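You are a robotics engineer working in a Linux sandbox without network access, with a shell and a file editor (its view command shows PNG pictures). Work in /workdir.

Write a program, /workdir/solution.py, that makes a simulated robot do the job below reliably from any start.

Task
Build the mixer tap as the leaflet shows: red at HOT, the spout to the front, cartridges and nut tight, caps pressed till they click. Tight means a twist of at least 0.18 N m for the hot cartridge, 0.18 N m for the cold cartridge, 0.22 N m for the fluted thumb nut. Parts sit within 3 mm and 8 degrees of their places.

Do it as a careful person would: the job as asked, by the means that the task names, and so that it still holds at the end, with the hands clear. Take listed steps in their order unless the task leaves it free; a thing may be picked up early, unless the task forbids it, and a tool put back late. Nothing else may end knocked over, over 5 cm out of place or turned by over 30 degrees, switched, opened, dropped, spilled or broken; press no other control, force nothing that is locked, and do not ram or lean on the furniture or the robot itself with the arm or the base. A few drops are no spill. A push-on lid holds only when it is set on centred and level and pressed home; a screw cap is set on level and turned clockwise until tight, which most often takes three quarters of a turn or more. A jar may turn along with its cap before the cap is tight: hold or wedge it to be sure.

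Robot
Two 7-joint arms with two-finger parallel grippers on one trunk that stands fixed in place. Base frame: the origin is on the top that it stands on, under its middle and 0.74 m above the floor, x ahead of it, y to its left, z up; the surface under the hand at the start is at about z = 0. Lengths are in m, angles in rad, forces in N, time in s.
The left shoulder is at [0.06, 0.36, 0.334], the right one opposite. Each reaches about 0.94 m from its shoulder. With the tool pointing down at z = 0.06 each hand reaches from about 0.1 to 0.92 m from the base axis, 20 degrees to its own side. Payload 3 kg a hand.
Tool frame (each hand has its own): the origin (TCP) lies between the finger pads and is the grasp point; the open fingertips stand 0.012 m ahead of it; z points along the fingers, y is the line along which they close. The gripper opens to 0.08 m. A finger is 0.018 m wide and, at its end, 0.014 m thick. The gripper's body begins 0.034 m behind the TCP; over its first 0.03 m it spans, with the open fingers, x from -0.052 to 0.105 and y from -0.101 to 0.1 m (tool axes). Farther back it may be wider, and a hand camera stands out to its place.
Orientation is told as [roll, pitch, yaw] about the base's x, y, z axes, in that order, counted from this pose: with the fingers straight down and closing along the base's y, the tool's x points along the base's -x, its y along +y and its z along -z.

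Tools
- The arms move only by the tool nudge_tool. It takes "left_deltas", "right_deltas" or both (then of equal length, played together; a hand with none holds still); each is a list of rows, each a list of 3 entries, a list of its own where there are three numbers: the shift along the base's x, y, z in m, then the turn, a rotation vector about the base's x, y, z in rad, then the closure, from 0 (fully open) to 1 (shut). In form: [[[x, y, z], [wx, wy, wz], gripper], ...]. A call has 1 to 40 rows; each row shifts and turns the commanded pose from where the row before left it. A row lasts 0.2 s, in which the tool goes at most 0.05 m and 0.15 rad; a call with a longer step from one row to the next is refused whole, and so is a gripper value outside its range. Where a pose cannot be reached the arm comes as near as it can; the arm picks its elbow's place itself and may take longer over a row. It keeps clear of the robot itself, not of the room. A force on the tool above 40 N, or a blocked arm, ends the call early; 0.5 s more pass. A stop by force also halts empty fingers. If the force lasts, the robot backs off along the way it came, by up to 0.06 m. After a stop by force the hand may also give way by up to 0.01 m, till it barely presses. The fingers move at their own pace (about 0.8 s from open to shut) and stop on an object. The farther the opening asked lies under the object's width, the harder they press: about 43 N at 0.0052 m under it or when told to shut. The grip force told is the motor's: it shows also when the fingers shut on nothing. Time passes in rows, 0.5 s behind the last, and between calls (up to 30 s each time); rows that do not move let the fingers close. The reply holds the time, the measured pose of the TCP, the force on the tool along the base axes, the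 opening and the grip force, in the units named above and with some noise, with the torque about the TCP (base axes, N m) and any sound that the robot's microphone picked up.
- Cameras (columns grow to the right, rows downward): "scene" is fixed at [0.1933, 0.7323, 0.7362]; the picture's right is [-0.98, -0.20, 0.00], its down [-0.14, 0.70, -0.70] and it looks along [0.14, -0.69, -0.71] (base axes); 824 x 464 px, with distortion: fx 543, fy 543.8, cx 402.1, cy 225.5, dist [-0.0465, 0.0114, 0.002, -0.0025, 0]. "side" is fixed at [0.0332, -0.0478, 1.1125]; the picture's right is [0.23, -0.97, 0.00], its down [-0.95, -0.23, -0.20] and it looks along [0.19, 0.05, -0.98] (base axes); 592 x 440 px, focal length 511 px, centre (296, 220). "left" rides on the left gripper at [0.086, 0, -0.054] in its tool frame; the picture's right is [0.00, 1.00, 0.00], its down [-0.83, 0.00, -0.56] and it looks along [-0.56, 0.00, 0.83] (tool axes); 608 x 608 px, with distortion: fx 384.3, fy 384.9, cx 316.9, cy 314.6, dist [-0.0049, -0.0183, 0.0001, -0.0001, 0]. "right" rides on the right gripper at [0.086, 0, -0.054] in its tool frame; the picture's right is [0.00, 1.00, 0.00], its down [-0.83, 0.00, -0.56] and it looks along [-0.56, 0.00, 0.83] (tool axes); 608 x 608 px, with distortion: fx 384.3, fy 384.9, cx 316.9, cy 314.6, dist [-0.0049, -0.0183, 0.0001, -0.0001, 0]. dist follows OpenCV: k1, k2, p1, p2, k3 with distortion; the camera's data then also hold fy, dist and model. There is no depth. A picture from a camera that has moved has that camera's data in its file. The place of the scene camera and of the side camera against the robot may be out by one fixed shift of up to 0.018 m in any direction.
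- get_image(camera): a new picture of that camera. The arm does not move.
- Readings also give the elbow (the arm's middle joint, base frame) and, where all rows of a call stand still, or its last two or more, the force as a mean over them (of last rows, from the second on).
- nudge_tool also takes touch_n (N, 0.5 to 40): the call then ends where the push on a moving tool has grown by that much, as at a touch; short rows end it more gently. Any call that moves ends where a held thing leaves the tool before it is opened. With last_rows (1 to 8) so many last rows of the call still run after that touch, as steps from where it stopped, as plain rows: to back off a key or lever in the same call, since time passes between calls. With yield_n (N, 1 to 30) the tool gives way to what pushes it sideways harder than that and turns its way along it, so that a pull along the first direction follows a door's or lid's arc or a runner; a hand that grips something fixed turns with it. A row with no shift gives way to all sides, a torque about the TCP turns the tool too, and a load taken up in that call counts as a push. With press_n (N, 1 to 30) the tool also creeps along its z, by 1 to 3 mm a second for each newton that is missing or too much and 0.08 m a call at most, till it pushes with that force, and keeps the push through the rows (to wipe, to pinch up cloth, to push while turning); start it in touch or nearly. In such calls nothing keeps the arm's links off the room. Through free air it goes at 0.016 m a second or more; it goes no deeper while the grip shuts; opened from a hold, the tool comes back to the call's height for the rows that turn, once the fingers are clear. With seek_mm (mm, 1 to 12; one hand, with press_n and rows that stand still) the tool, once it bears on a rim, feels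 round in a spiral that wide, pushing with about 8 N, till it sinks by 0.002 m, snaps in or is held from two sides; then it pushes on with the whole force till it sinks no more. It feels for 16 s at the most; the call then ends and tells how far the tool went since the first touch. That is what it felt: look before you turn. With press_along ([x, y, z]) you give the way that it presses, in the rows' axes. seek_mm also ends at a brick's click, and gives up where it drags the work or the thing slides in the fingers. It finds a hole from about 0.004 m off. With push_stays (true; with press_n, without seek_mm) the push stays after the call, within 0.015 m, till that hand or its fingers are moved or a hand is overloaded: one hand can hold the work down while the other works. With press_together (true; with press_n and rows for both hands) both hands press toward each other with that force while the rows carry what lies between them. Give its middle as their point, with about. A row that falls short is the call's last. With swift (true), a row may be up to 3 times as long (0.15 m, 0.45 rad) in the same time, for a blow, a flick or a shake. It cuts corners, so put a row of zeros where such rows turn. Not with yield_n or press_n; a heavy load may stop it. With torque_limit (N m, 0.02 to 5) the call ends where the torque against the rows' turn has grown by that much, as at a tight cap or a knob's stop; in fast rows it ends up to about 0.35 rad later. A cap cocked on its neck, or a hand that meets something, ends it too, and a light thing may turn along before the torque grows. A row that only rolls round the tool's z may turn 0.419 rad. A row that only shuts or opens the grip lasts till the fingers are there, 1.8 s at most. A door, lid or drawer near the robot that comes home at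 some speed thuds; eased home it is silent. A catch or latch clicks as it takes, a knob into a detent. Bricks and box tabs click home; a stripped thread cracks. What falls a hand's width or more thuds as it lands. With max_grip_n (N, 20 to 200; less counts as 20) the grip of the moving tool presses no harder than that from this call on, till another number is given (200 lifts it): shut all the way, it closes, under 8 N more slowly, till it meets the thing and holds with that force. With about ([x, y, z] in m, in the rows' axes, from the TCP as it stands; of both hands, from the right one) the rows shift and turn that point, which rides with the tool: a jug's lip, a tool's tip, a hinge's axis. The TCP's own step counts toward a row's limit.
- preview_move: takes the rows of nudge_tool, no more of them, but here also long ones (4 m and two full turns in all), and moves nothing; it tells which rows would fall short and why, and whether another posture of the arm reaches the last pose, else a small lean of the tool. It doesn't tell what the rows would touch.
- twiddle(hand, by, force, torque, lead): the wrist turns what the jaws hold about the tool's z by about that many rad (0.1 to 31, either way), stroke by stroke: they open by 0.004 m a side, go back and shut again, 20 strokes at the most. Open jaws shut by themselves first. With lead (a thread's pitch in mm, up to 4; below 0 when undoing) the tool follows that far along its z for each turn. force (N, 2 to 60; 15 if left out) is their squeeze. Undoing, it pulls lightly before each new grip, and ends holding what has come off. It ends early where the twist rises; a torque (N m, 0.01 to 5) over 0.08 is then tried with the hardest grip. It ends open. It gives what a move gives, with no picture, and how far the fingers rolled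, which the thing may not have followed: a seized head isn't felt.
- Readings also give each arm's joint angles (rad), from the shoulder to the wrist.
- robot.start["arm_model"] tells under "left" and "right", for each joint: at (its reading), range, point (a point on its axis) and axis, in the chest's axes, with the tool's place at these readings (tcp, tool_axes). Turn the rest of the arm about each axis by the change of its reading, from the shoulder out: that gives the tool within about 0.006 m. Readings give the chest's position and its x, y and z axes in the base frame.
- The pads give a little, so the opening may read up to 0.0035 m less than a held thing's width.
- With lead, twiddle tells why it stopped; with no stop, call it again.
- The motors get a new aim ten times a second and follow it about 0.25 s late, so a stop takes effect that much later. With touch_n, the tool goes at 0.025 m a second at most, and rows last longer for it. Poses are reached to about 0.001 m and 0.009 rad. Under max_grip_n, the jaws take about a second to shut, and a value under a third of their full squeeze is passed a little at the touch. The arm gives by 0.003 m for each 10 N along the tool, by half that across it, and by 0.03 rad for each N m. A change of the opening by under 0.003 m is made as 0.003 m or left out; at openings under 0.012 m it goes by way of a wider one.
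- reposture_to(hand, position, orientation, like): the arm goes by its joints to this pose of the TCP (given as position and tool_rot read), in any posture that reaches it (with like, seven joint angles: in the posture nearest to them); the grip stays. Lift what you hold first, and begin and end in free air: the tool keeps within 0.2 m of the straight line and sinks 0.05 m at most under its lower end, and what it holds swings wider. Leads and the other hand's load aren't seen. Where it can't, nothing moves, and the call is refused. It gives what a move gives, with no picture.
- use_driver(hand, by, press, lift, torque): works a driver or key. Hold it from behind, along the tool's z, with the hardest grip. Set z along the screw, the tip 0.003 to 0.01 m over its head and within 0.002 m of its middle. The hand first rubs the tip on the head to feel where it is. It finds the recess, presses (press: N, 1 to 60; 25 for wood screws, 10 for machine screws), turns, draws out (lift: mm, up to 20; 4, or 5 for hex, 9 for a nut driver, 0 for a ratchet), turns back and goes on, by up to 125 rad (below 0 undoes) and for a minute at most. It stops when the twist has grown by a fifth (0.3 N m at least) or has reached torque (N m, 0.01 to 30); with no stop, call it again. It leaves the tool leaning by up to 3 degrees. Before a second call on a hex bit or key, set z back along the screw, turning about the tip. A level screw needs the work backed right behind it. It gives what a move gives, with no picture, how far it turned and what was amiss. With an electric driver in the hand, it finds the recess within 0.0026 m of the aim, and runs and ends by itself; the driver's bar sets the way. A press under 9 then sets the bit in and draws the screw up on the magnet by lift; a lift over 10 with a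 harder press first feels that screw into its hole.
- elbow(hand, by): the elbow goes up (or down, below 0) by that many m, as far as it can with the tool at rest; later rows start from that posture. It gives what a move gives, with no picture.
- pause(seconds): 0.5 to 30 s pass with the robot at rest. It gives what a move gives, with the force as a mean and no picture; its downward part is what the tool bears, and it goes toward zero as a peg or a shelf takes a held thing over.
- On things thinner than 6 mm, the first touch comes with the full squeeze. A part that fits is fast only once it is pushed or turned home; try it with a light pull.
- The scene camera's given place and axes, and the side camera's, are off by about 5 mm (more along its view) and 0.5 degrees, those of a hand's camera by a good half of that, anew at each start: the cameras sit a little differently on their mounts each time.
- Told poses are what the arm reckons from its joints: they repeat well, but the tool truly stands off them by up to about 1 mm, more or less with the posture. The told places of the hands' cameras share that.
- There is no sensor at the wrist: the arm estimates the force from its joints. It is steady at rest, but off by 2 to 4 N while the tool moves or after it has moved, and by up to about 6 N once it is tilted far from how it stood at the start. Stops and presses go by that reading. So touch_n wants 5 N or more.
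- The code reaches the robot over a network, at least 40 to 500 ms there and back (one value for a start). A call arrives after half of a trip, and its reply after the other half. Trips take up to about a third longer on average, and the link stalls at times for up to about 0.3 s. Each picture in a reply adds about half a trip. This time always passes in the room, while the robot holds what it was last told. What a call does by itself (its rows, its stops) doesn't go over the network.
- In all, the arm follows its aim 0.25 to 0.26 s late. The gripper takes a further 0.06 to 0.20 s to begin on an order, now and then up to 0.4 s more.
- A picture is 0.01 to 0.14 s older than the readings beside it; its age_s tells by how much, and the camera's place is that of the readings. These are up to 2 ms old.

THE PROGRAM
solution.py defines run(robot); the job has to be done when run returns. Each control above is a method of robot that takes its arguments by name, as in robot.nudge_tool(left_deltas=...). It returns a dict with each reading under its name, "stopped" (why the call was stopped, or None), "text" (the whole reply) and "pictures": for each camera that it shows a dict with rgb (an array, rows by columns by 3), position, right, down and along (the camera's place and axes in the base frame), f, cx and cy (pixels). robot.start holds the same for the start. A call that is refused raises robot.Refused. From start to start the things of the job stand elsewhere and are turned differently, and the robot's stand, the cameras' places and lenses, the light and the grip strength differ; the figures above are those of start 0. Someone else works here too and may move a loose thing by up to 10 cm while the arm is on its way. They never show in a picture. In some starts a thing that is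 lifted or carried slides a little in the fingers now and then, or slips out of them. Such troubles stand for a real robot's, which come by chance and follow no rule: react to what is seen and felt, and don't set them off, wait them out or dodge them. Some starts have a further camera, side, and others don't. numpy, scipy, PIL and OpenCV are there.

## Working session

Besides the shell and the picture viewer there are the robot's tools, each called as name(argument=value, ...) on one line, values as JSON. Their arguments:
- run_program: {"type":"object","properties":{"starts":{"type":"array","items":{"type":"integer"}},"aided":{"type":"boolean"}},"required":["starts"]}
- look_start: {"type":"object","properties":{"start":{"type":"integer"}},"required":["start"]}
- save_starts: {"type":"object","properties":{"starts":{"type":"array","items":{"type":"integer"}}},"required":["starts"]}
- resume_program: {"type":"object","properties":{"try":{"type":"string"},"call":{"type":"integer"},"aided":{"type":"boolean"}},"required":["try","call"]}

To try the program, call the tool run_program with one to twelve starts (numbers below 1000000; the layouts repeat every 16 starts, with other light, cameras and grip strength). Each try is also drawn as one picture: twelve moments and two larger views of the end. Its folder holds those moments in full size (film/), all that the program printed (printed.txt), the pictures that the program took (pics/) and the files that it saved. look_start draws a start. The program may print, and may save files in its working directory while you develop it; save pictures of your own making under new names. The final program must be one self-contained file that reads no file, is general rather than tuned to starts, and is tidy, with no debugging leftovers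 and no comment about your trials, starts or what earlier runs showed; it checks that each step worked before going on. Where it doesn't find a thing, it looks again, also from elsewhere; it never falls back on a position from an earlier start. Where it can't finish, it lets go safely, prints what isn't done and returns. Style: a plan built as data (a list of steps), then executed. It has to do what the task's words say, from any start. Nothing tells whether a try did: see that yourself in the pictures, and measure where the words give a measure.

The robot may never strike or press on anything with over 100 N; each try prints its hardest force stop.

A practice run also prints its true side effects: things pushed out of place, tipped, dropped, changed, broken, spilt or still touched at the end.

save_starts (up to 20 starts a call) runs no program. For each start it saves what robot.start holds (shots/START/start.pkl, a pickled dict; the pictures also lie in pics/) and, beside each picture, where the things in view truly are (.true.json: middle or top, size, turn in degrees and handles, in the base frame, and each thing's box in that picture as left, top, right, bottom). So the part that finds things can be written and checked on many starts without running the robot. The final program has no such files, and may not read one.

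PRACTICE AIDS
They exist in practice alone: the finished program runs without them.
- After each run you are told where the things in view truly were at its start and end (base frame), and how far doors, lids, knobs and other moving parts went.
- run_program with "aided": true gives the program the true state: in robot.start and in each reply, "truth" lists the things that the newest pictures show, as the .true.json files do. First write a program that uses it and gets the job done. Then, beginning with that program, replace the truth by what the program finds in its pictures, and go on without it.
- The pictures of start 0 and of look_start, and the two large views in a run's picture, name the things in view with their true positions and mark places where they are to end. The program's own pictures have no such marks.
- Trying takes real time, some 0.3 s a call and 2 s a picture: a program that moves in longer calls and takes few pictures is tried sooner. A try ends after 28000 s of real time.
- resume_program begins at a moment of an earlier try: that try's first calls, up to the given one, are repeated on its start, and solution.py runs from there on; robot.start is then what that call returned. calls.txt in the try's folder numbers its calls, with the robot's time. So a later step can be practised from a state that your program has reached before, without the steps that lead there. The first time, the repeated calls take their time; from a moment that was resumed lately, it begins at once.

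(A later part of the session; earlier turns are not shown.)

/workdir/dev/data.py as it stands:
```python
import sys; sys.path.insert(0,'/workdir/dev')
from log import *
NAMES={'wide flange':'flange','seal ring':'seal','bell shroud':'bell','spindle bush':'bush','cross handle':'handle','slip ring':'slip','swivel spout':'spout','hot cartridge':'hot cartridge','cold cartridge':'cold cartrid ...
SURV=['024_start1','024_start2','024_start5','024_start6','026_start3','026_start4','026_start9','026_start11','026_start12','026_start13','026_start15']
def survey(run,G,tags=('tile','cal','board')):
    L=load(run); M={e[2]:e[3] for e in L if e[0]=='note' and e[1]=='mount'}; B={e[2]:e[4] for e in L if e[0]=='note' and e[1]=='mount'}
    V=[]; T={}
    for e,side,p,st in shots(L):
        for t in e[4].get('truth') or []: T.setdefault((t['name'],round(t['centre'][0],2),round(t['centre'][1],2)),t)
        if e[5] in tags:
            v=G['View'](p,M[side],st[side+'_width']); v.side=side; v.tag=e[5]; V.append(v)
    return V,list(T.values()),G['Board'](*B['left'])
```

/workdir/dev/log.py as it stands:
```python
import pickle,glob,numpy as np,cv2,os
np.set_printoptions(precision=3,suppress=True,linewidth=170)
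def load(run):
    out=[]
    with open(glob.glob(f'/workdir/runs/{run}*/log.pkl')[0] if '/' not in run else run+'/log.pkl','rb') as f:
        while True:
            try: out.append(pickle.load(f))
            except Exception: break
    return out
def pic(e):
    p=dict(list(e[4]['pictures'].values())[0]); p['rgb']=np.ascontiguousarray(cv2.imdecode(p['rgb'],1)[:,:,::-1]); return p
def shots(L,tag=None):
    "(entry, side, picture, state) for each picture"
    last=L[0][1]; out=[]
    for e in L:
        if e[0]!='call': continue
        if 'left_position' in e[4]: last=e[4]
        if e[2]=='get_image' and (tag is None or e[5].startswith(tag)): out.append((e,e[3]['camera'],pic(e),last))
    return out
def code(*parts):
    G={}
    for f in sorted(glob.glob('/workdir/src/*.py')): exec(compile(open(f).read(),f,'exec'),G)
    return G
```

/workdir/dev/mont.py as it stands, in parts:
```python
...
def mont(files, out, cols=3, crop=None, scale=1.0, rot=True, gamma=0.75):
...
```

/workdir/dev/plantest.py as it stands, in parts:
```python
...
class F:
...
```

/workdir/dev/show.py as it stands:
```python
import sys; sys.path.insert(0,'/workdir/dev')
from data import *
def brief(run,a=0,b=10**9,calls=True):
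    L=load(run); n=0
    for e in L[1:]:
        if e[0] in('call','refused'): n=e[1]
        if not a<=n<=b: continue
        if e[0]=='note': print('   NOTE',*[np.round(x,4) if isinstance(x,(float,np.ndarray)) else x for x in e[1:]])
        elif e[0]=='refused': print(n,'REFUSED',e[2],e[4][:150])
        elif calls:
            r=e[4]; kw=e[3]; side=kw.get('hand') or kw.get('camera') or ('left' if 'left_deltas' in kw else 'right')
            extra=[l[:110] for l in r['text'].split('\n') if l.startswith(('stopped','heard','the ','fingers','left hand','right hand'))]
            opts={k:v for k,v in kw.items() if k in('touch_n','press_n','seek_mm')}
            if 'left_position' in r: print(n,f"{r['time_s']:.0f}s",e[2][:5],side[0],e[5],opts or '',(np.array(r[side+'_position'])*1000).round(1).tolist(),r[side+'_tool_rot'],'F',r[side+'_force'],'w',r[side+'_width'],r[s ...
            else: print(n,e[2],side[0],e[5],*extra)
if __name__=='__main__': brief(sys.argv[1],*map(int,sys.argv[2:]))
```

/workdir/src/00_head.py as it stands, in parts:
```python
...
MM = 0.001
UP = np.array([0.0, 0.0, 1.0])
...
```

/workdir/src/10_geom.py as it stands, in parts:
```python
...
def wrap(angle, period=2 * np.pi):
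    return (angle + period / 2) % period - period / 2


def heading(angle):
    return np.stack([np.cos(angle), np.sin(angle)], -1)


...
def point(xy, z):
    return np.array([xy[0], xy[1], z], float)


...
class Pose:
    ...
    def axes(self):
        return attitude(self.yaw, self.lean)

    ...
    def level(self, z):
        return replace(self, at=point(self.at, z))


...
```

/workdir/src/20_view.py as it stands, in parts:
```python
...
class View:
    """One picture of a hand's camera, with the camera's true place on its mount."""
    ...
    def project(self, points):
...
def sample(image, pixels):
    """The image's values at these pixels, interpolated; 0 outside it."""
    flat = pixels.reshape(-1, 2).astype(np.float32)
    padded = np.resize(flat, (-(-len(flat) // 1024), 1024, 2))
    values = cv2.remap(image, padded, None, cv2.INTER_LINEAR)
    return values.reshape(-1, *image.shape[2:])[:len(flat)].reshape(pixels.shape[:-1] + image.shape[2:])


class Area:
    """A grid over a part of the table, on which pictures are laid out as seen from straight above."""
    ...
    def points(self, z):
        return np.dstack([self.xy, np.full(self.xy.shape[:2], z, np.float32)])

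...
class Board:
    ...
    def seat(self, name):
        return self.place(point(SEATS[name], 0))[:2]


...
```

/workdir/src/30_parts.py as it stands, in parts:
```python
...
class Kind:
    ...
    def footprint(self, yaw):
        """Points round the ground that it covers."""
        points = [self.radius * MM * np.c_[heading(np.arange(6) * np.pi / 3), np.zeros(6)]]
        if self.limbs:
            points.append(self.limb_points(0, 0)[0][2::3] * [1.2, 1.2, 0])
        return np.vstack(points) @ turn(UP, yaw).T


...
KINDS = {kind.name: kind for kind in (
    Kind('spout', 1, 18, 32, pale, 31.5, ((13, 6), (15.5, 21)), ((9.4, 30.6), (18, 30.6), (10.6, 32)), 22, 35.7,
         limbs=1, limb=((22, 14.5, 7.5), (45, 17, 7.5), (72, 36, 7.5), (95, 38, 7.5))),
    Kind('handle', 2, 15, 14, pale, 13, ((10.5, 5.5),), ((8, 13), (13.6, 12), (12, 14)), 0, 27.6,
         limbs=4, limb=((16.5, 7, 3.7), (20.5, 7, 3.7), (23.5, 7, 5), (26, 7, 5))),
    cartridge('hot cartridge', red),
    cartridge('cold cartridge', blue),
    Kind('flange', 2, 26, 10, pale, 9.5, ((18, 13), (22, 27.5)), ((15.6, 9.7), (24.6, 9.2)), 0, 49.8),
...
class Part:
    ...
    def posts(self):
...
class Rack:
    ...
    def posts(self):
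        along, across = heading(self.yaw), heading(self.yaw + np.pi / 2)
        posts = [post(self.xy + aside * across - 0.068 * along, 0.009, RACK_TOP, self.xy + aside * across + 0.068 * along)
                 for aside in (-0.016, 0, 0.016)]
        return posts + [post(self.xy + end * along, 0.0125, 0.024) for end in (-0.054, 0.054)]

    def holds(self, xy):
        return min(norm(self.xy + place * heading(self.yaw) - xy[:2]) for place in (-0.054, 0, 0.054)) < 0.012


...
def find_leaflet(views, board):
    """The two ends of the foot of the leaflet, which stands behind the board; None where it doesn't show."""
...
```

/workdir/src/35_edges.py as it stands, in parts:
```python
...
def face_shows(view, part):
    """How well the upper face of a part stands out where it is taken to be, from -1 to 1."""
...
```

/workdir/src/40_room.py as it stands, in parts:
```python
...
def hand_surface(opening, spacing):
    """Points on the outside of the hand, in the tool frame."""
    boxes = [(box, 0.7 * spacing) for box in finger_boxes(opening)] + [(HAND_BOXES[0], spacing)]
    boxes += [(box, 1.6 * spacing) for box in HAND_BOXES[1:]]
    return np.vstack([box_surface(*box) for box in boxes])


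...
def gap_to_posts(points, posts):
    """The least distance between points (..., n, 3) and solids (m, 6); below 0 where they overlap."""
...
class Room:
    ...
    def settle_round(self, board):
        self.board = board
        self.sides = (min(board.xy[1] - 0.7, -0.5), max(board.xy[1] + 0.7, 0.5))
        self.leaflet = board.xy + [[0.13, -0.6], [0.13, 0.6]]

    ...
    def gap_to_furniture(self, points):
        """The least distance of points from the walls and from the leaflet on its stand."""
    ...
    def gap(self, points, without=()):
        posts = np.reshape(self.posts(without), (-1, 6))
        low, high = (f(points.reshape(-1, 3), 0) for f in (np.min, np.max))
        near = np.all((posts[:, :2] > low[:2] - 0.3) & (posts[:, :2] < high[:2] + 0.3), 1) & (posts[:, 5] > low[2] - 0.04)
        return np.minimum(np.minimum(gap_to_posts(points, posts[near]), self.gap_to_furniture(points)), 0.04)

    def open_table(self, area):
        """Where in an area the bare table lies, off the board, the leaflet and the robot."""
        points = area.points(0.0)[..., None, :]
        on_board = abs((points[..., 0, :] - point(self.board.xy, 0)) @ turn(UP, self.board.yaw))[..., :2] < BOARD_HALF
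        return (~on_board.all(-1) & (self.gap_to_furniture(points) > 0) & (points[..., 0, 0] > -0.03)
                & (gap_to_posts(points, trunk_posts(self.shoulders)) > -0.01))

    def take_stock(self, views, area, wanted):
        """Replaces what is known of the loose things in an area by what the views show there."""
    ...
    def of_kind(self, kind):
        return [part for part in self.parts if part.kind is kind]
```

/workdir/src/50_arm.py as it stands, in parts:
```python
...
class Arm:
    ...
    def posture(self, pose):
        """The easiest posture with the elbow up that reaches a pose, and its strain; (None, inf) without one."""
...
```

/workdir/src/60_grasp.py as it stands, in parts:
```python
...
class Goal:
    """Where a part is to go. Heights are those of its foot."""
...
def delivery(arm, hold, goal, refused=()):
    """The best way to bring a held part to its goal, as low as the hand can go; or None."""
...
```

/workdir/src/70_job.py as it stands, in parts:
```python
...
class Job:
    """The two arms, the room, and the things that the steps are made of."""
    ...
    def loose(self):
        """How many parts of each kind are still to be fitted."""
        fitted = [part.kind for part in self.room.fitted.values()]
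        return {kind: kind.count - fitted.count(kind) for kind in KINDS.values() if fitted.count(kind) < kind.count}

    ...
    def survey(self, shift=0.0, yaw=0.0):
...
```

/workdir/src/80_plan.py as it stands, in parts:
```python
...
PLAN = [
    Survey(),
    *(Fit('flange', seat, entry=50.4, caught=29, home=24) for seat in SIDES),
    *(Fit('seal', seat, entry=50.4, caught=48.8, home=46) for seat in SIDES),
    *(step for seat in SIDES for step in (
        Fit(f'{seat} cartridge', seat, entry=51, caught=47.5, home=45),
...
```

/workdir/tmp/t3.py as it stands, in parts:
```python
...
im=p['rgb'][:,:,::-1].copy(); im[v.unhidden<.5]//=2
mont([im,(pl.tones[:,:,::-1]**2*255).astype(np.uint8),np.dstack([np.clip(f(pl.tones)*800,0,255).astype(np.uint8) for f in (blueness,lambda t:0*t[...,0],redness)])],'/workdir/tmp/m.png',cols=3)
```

```bash
cd /workdir && cat dev/plantest.py; python dev/show.py 029_start5 312 329 | grep -v "NOTE grip\|NOTE hover\|preview" | cut -c1-220;  python dev/show.py 029_start2 66 104 | grep  "NOTE plan\|trouble\|REFUSED\|repos" | cut -c1-220
```

```text
import sys,time; sys.path.insert(0,'/workdir/dev')
from data import *
G=code(); G['note']=G['tag']=lambda *a:None; globals().update(G)
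class F:
    class Refused(Exception): pass
def setup(run):
    V,T,B=survey(run,G,('tile',)); f=F(); f.start=load(run)[0][1]
    job=Job(f); job.room.settle_round(B); job.room.leaflet=find_leaflet(V,B)
    for a in job.arms: a.board=B
    job.room.take_stock(V,Area([.33,B.xy[1]],(.36,.66),1.5*MM),job.loose()); return job
if __name__=='__main__':
  for run in (sys.argv[1:] or SURV):
    job=setup(run); out=[]
    for st in PLAN:
        if isinstance(st,Fit):
            kind=KINDS[st.part]; count=kind.limbs or 18
            yaws=job.room.board.yaw+(st.yaw or 0)+np.arange(count)*2*np.pi/count
            goal=Goal(lambda arm: arm.board.seat(st.seat),st.entry*MM,st.caught*MM,st.home*MM,yaws,st.push)
            parts=sorted(job.room.of_kind(kind),key=lambda p:norm(p.foot[:2]-goal.spot(job.arms[0]))); t0=time.time(); res=None
            for wanted in (goal,None):
                for p in parts:
                    way,hold=choose_grasp(job.arms,p,wanted,[])
                    if way: res=wanted; break
                if way: break
            if not way: out.append(f'**{st.part} NONE {parts[0].foot.round(2)}'); p=parts[0]
            else:
                d=delivery(way.arm,hold,goal); job.arms=[way.arm,way.arm.other]
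                out.append(f"{st.part[:4]}:{way.arm.side[0]}{hold.lean:g} c{way.cost:.1f}"+(f"+{d.cost:.1f}" if d else ' **REGRASP')+(f" up{((d.pose.at+d.pose.axes@hold.foot)[2]-goal.home)*1e3:.1f}" if d and (d.pose.at+d.pose.axes@hold.foot)[2]-goal.home>1e-4 else '')+f" {time.time()-t0:.0f}s")
            job.room.parts.remove(p); job.room.fitted[st.seat,st.home]=Part(kind,point(goal.spot(job.arms[0]),goal.home),yaws[0])
        elif isinstance(st,(Tighten,Press)): list(job.room.fitted.values())[-1].foot[2]=st.home*MM
    print(run,job.room.board.xy.round(2),' | '.join(out),flush=True)
312 866s nudge r seek bush {'press_n': 10, 'seek_mm': 4} [369.7, 248.0, 90.8] [-0.001, -0.004, 2.081] F [-0.9, 0.6, 1.3] w 0.0143 28.3 the right tool went since the first touch: [0.0008, -0.0002, -0.0189] stopped in row 
313 867s nudge r seek bush {'touch_n': 9} [369.7, 248.1, 90.8] [-0.001, -0.004, 2.081] F [-0.8, 0.7, 0.5] w 0.0143 27.9
   NOTE in bush 0.0768 0.077
314 869s nudge r seek bush  [369.7, 248.1, 90.8] [-0.001, -0.004, 2.081] F [-0.7, 0.8, 0.2] w 0.0235 0.1
315 870s nudge r seek bush  [369.9, 248.2, 131.8] [-0.001, -0.004, 2.081] F [-0.3, 0.6, -0.4] w 0.0235 0.2
316 get_image r done bush
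317 872s nudge r done bush  [368.1, 247.9, 160.0] [-0.001, -0.004, 2.082] F [-0.7, 0.2, 0.1] w 0.0235 0.0
   NOTE done bush [0.368 0.248 0.077] [0.368 0.248 0.077] 0.0 0.2614
   NOTE step set the bush on the cold seat
318 888s nudge r done bush  [368.3, 248.0, 160.0] [-0.001, -0.004, 2.081] F [-0.8, -0.3, 0.2] w 0.0564 0.1
319 892s repos r done bush  [275.6, 224.4, 160.0] [-0.002, 0.0, -0.464] F [-0.8, -0.2, -0.7] w 0.0564 0.1
321 897s nudge r done bush {'touch_n': 8} [275.7, 224.4, 89.1] [-0.002, 0.0, -0.463] F [0.4, -0.4, 0.3] w 0.0564 0.1
322 get_image r pre spout
   NOTE pre spout [0.276 0.224 0.   ] 1.8919 [0.276 0.226 0.   ] 1.92 0.4425 0.96
323 899s nudge r pre spout  [276.0, 225.9, 64.1] [0.0, 0.0, -0.44] F [-0.6, 0.1, 0.8] w 0.0564 0.2
324 902s nudge r pre spout {'touch_n': 6} [276.1, 226.3, 33.5] [0.0, 0.0, -0.44] F [0.3, 0.8, -0.8] w 0.0564 0.1
325 903s nudge r pre spout  [276.0, 226.2, 33.5] [0.0, 0.002, -0.44] F [0.5, 1.0, -0.9] w 0.0346 28.6
326 get_image r grip spout
327 905s nudge r grip spout  [275.9, 225.6, 88.0] [-0.004, 0.0, -0.44] F [-0.6, 0.5, -2.3] w 0.0346 27.8
328 907s nudge r grip spout  [276.4, 223.7, 158.8] [-0.004, -0.002, -0.44] F [-0.6, 0.1, -1.0] w 0.0346 28.2
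   NOTE trouble set the bush on the cold seat there is no free place on the table
   NOTE trouble set the bush on the cold seat there is no free place on the table
   NOTE trouble set the bush on the cold seat there is no free place on the table
   NOTE trouble set the bush on the cold seat there is no free place on the table
329 940s repos r grip spout  [439.5, -359.9, 654.4] [0.0, 0.002, -0.007] F [0.4, -1.2, -1.3] w 0.0346 28.0
   NOTE plan flange left {'at': array([ 0.043, -0.154,  0.017]), 'yaw': np.float64(-6.021385919380436), 'lean': 0.8} 0.072 2.778 False
67 133s repos r done flange  [393.0, -542.0, 654.1] [-0.002, -0.002, -0.503] F [-1.0, 0.9, 0.1] w 0.0595 0.1
   NOTE trouble set the flange on the cold seat the left arm finds no clear way
   NOTE plan flange left {'at': array([ 0.045, -0.153,  0.016]), 'yaw': np.float64(-6.021385919380436), 'lean': 0.95} 0.072 2.6729 False
69 145s repos l done flange  [331.6, 39.7, 319.4] [0.0, 0.0, -0.867] F [0.3, 1.2, 0.0] w 0.0719 0.1
70 147s repos l done flange  [44.8, -153.3, 160.1] [0.003, 0.948, 0.262] F [-0.2, -0.2, -1.2] w 0.0719 0.1
   NOTE trouble set the flange on the cold seat the left arm finds no clear way
80 164s repos l grip flange  [124.3, -42.6, 159.5] [0.002, 0.95, -0.262] F [-0.3, -0.9, 0.1] w 0.0502 36.0
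   NOTE plan flange right {'at': array([ 0.12 , -0.042,  0.014]), 'yaw': np.float64(2.8797932657906435), 'lean': 0} 0.072 1.0058 False
90 REFUSED reposture_to it found no way there; nothing moved
91 183s repos l done flange  [275.7, 208.4, 436.6] [0.002, 0.473, 0.0] F [1.0, 0.1, -0.7] w 0.0601 0.1
92 185s repos l done flange  [426.6, 458.1, 653.9] [-0.004, 0.004, 0.262] F [0.2, 0.0, -1.2] w 0.0601 0.2
94 191s repos r done flange  [120.1, -41.7, 160.0] [0.0, -0.002, 2.883] F [-0.8, 0.3, 0.3] w 0.0716 0.0
104 206s repos r grip flange  [189.7, -40.0, 162.0] [0.002, -0.001, 2.431] F [-0.7, 0.3, 0.2] w 0.0 14.1 heard: thud stopped (right hand): the held thing left the tool; the commanded pose is now the measured one
   NOTE trouble set the flange on the cold seat the flange slipped out of the right hand
```

View /workdir/runs/029_start2/film.png

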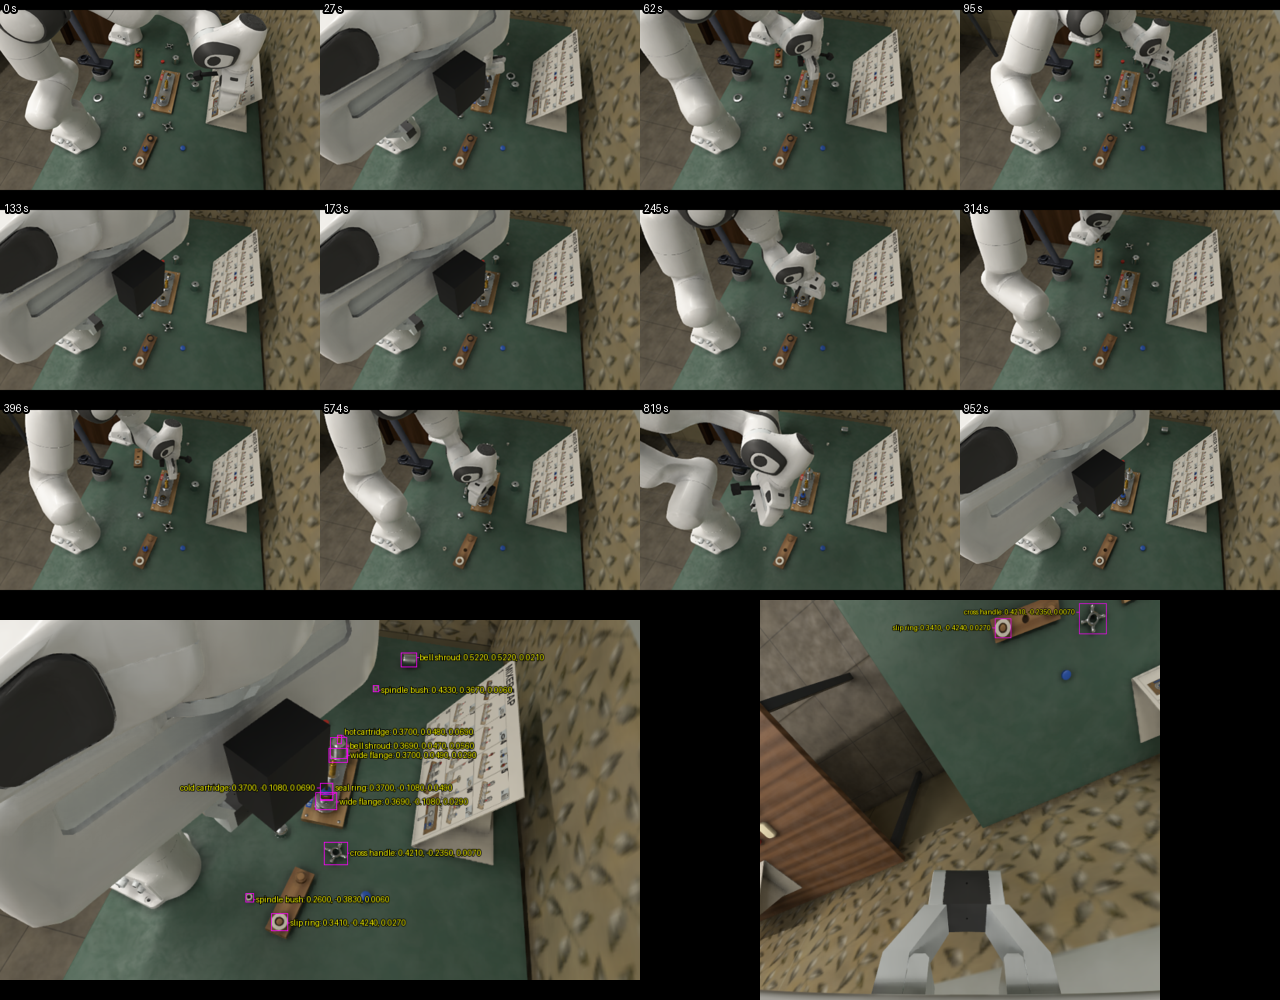

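```bash
cd /workdir && cat > tmp/t11.py <<'E'
import sys; sys.path.insert(0,'/workdir/dev')
from plantest import *
def setup2(run,n=8):
    V,T,B=survey(run,G,('tile',)); V=V[:n]; f=F(); f.start=load(run)[0][1]
    job=Job(f); job.room.settle_round(B); job.room.leaflet=find_leaflet(V,B)
    for a in job.arms: a.board=B
    job.room.take_stock(V,Area([.33,B.xy[1]],(.36,.66),1.5*MM),job.loose()); return job
def built(job,names):
    for st in PLAN:
        if isinstance(st,Fit) and st.part in names:
            k=KINDS[st.part]; job.room.fitted[st.seat,st.home]=Part(k,point(job.room.board.seat(st.seat),st.home*MM),0)
            job.room.parts=[p for p in job.room.parts if p.kind is not k]
if __name__=='__main__':
  job=setup2('029_start0'); built(job,['flange','seal','hot cartridge','cold cartridge','bell','bush']); print(job.room.leaflet)
  p=[p for p in job.room.of_kind(KINDS['handle']) if p.foot[0]>.4][0]; print(p.foot,p.yaw)
  for h in holds(p):
    pose=h.pose(p.foot,p.yaw); pts=hand_surface(0.038,6*MM)@pose.axes.T+pose.at
    print(h.lean,round(wrap(pose.yaw),2),'posts',round(float(gap_to_posts(pts,job.room.posts()))*1e3,1),'furn',round(float(job.room.gap_to_furniture(pts))*1e3,1),[round(a.posture(pose)[1],1) for a in job.arms])
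  job=setup2('029_start5'); built(job,['flange','seal','hot cartridge','cold cartridge','bell']); room=job.room; kind=KINDS['spout']
  foot=np.array([.3,-.25,0]); print([room.gap(foot + kind.footprint(yaw)) for yaw in (0,1,2)])
  arm=job.arms[[a.side for a in job.arms].index('right')]
  h=list(holds(room.of_kind(kind)[0]))[9]; print(delivery(arm,h,Goal(lambda _:foot[:2],.008,.012,0,np.arange(12)*np.pi/6)))
E
python tmp/t11.py
```

```text
[[ 0.521 -0.151]
 [ 0.521  0.263]]
[0.458 0.098 0.   ] 0.17379978390730488
0 -0.61 posts -7.5 furn 10.3 [np.float64(0.0), np.float64(0.0)]
0 -2.18 posts 2.1 furn -6.6 [np.float64(0.0), np.float64(0.0)]
0 2.53 posts -7.5 furn -10.2 [np.float64(0.0), np.float64(0.0)]
0 0.96 posts -1.9 furn -6.6 [np.float64(0.0), np.float64(0.0)]
0.5 -0.61 posts 1.1 furn -9.6 [np.float64(0.0), np.float64(0.4)]
0.5 -2.18 posts -5.6 furn 9.0 [np.float64(0.5), np.float64(0.1)]
0.5 2.53 posts -19.1 furn 29.9 [np.float64(3.0), np.float64(0.4)]
0.5 0.96 posts 1.1 furn -20.6 [np.float64(0.5), np.float64(0.0)]
0.65 -0.61 posts 2.2 furn -17.6 [inf, inf]
0.65 -2.18 posts -7.4 furn 12.0 [np.float64(0.6), np.float64(1.5)]
0.65 2.53 posts -17.8 furn 33.2 [inf, np.float64(0.5)]
0.65 0.96 posts 2.2 furn -26.2 [np.float64(0.5), np.float64(0.1)]
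0.8 -0.61 posts 3.2 furn -31.8 [inf, inf]
0.8 -2.18 posts -14.6 furn 15.0 [np.float64(0.6), inf]
0.8 2.53 posts -17.7 furn 35.4 [inf, np.float64(0.6)]
0.8 0.96 posts 3.2 furn -33.1 [inf, inf]
0.95 -0.61 posts 2.0 furn -49.5 [inf, inf]
0.95 -2.18 posts -16.2 furn 13.3 [np.float64(0.6), inf]
0.95 2.53 posts -18.5 furn 37.8 [inf, np.float64(0.6)]
0.95 0.96 posts 2.0 furn -44.7 [inf, inf]
[np.float64(0.04), np.float64(0.03751360223429649), np.float64(-0.008767359827319344)]
None
```

```bash
cd /workdir && cat > tmp/t12.py <<'E'
import sys; sys.path.insert(0,'/workdir/tmp')
from t11 import *
job=setup2('029_start5'); built(job,['flange','seal','hot cartridge','cold cartridge','bell']); room=job.room; kind=KINDS['spout']
arm=job.arms[[a.side for a in job.arms].index('right')]
sp=room.of_kind(kind)[0]; h=list(holds(sp))[9]; arm.hold=h; room.parts.remove(sp); arm.pose=Pose(np.array([.276,.224,.16]),-.44)
area = Area([0.36, room.board.xy[1]], (0.24, 0.54), 0.03)
feet = area.points(0.0)[room.open_table(area)].astype(float)
feet = feet[norm(feet[:, None, :2] - np.array(room.shoulders)[:, :2], axis=-1).min(1) > 0.3]
free = np.minimum(gap_to_posts(feet[:, None], room.posts()), room.gap_to_furniture(feet[:, None]))
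handy = np.minimum(free, 0.13) - 0.1 * norm(feet - arm.pose.level(0).at, axis=1)
for i in np.argsort(-handy)[:6]:
    foot=feet[i]; yaws = [yaw for yaw in np.arange(12) * np.pi / 6 if room.gap(foot + kind.footprint(yaw)) > 0.025]
    pose=h.pose(foot,yaws[0]); print(foot,free[i].round(3),len(yaws),arm.posture(pose)[1],room.gap(hand_surface(.044,6*MM)@pose.axes.T+pose.at), delivery(arm,h,Goal(lambda _:foot[:2],.008,.012,0,yaws)) is not None)
print(room.sides,room.leaflet)
E
python tmp/t12.py
```

```text
[0.36 0.53 0.  ] 0.131 12 inf 0.04 False
[0.33 0.53 0.  ] 0.128 10 inf 0.04 False
[0.36 0.56 0.  ] 0.153 12 inf 0.04 False
[0.33 0.5  0.  ] 0.123 9 inf 0.04 False
[0.33 0.56 0.  ] 0.129 12 inf 0.04 False
[0.39 0.56 0.  ] 0.137 11 inf 0.04 False
(np.float64(-0.5302139355009201), np.float64(0.8697860644990798)) [[ 0.612 -0.082]
 [ 0.58   0.336]]
```

```bash
cd /workdir && cat > tmp/t13.py <<'E'
import sys; sys.path.insert(0,'/workdir/dev')
from data import *; from mont import mont
G=code(); globals().update(G)
def crop(v,at,half=60,zoom=1.5,pts=None):
    c=v.project(at[None])[0]; im=cv2.getRectSubPix(v.rgb,(2*half+1,)*2,tuple(map(float,c)))
    im=cv2.resize(im,None,fx=zoom,fy=zoom,interpolation=cv2.INTER_CUBIC)[:,:,::-1].copy()
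    if pts is not None:
        for u in v.project(pts): cv2.circle(im,tuple(((u-c+half+.5)*zoom-.5).round().astype(int)),1,(0,0,255),-1)
    return im
def done(run,kind,tg='done'):
    L=load(run); M={e[2]:e[3] for e in L if e[0]=='note' and e[1]=='mount'}; out=[]
    N=[e for e in L if e[0]=='note' and e[1]=='done' and e[2]==kind]
    for (e,side,p,st),n in zip([s for s in shots(L,tg+' '+kind) if (s[0][4].get('truth') is not None)][-len(N):] if kind!='seal' else shots(L,tg+' '+kind),N):
        out.append((View(p,M[side],st[side+'_width']),Part(KINDS[kind],n[3])))
    return out
if __name__=='__main__':
  ims=[]
  for run in ['028_start4','028_start3']+['029_start%d'%i for i in (0,1,2,5,7,8,9)]:
    for v,p in done(run,'seal'):
        ring=np.c_[heading(np.arange(24)*np.pi/12),np.zeros(24)]
        ims.append(crop(v,p.foot+UP*4*MM,pts=p.foot+MM*(13.3*ring+4*UP),half=70,zoom=1.4)); print(run,round(face_shows(v,p),2),end='; ')
  mont(ims,'tmp/m.png',cols=6)
E
python tmp/t13.py
```

```text
028_start4 -0.47; 028_start4 0.44; 028_start3 0.91; 028_start3 0.87; 029_start0 0.59; 029_start0 0.42; 029_start1 0.58; 029_start1 0.83; 029_start2 0.82; 029_start2 0.22; 029_start5 0.43; 029_start5 0.93; 029_start7 0.96; 029_start7 0.96; 029_start8 0.47; 029_start8 0.96; 029_start9 0.16; 029_start9 0.77; 
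```

View /workdir/tmp/m.png

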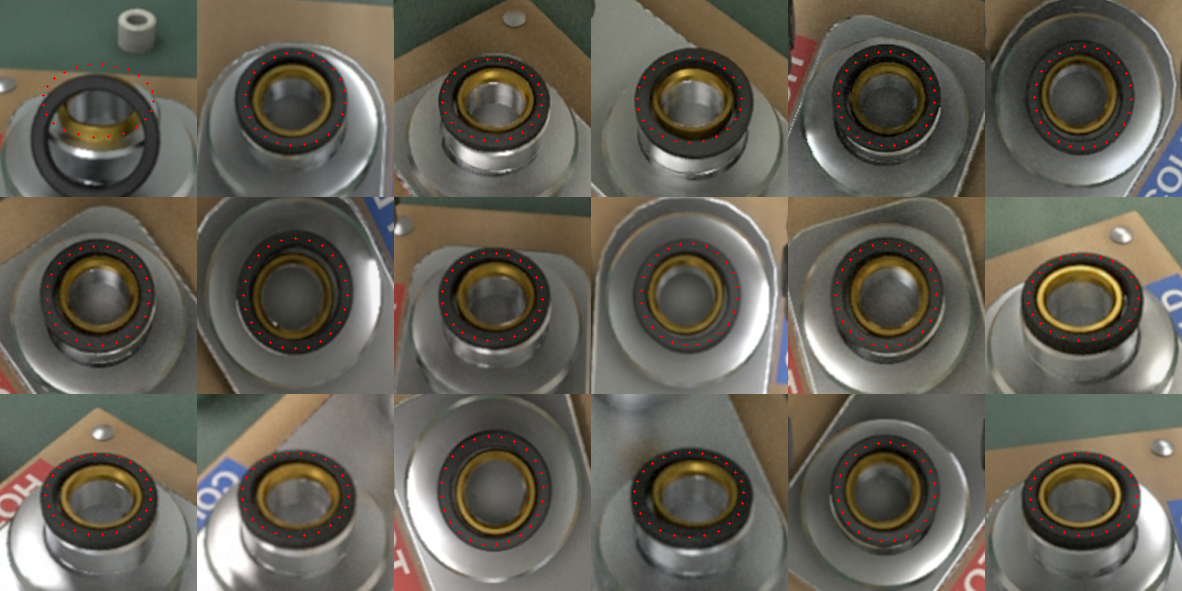

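```bash
cd /workdir && cat > tmp/t14.py <<'E'
import sys; sys.path.insert(0,'/workdir/tmp')
from t13 import *
ring=np.c_[heading(np.arange(24)*np.pi/12),np.zeros(24)]
def st(v,foot):
    t=sample(v.tones,v.project(foot+MM*(np.multiply.outer([8,9,10,11],ring)+4.4*UP)))
    y=(t[...,0]-t[...,2]).max(0)
    s=sample(v.tones,v.project(foot+MM*(13.5*ring+4*UP)))
    return f"brass min {y.min():.2f} 2nd {np.sort(y)[1]:.2f} med {np.median(y):.2f} | seal med {np.median(s.max(1)):.2f} p85 {np.percentile(s.max(1),85):.2f} yel {np.max(s[:,0]-s[:,2]):.2f}"
for run in ['028_start4','028_start3']+['029_start%d'%i for i in (0,1,2,5,7,8,9)]:
    for v,p in done(run,'seal'): print(run,st(v,p.foot))
for run in ['029_start%d'%i for i in (1,5,7,8)]:
    for v,p in done(run,'flange'): print('none',run,st(v,point(p.foot,.046)))
E
python tmp/t14.py
```

```text
028_start4 brass min 0.01 2nd 0.02 med 0.30 | seal med 0.98 p85 1.25 yel 0.65
028_start4 brass min 0.38 2nd 0.39 med 0.50 | seal med 0.65 p85 0.77 yel -0.00
028_start3 brass min 0.38 2nd 0.38 med 0.63 | seal med 0.61 p85 0.74 yel 0.06
028_start3 brass min 0.42 2nd 0.42 med 0.53 | seal med 0.59 p85 0.67 yel 0.05
029_start0 brass min 0.34 2nd 0.35 med 0.49 | seal med 0.55 p85 0.62 yel 0.06
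029_start0 brass min 0.45 2nd 0.45 med 0.52 | seal med 0.61 p85 0.66 yel 0.04
029_start1 brass min 0.42 2nd 0.42 med 0.52 | seal med 0.63 p85 0.67 yel 0.05
029_start1 brass min 0.43 2nd 0.45 med 0.50 | seal med 0.59 p85 0.66 yel 0.04
029_start2 brass min 0.41 2nd 0.42 med 0.59 | seal med 0.62 p85 0.67 yel 0.03
029_start2 brass min 0.41 2nd 0.41 med 0.46 | seal med 0.67 p85 0.72 yel 0.02
029_start5 brass min 0.42 2nd 0.46 med 0.51 | seal med 0.66 p85 0.70 yel 0.05
029_start5 brass min 0.39 2nd 0.44 med 0.51 | seal med 0.63 p85 0.71 yel 0.11
029_start7 brass min 0.35 2nd 0.37 med 0.53 | seal med 0.73 p85 0.83 yel 0.17
029_start7 brass min 0.28 2nd 0.33 med 0.54 | seal med 0.66 p85 0.72 yel 0.08
029_start8 brass min 0.43 2nd 0.46 med 0.50 | seal med 0.65 p85 0.72 yel 0.04
029_start8 brass min 0.31 2nd 0.38 med 0.53 | seal med 0.55 p85 0.62 yel 0.06
029_start9 brass min 0.45 2nd 0.46 med 0.52 | seal med 0.69 p85 0.73 yel 0.03
029_start9 brass min 0.42 2nd 0.43 med 0.54 | seal med 0.67 p85 0.79 yel 0.11
none 029_start1 brass min 0.54 2nd 0.54 med 0.63 | seal med 1.30 p85 1.53 yel 0.62
none 029_start1 brass min 0.51 2nd 0.52 med 0.60 | seal med 1.13 p85 1.26 yel 0.41
none 029_start5 brass min 0.24 2nd 0.31 med 0.47 | seal med 1.73 p85 2.01 yel 0.55
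none 029_start5 brass min 0.40 2nd 0.43 med 0.51 | seal med 1.20 p85 1.30 yel 0.47
none 029_start7 brass min 0.51 2nd 0.54 med 0.64 | seal med 1.12 p85 1.19 yel 0.46
none 029_start7 brass min 0.47 2nd 0.49 med 0.59 | seal med 1.11 p85 1.26 yel 0.33
none 029_start8 brass min 0.53 2nd 0.54 med 0.61 | seal med 1.14 p85 1.34 yel 0.36
none 029_start8 brass min 0.53 2nd 0.54 med 0.59 | seal med 1.10 p85 1.28 yel 0.38
```

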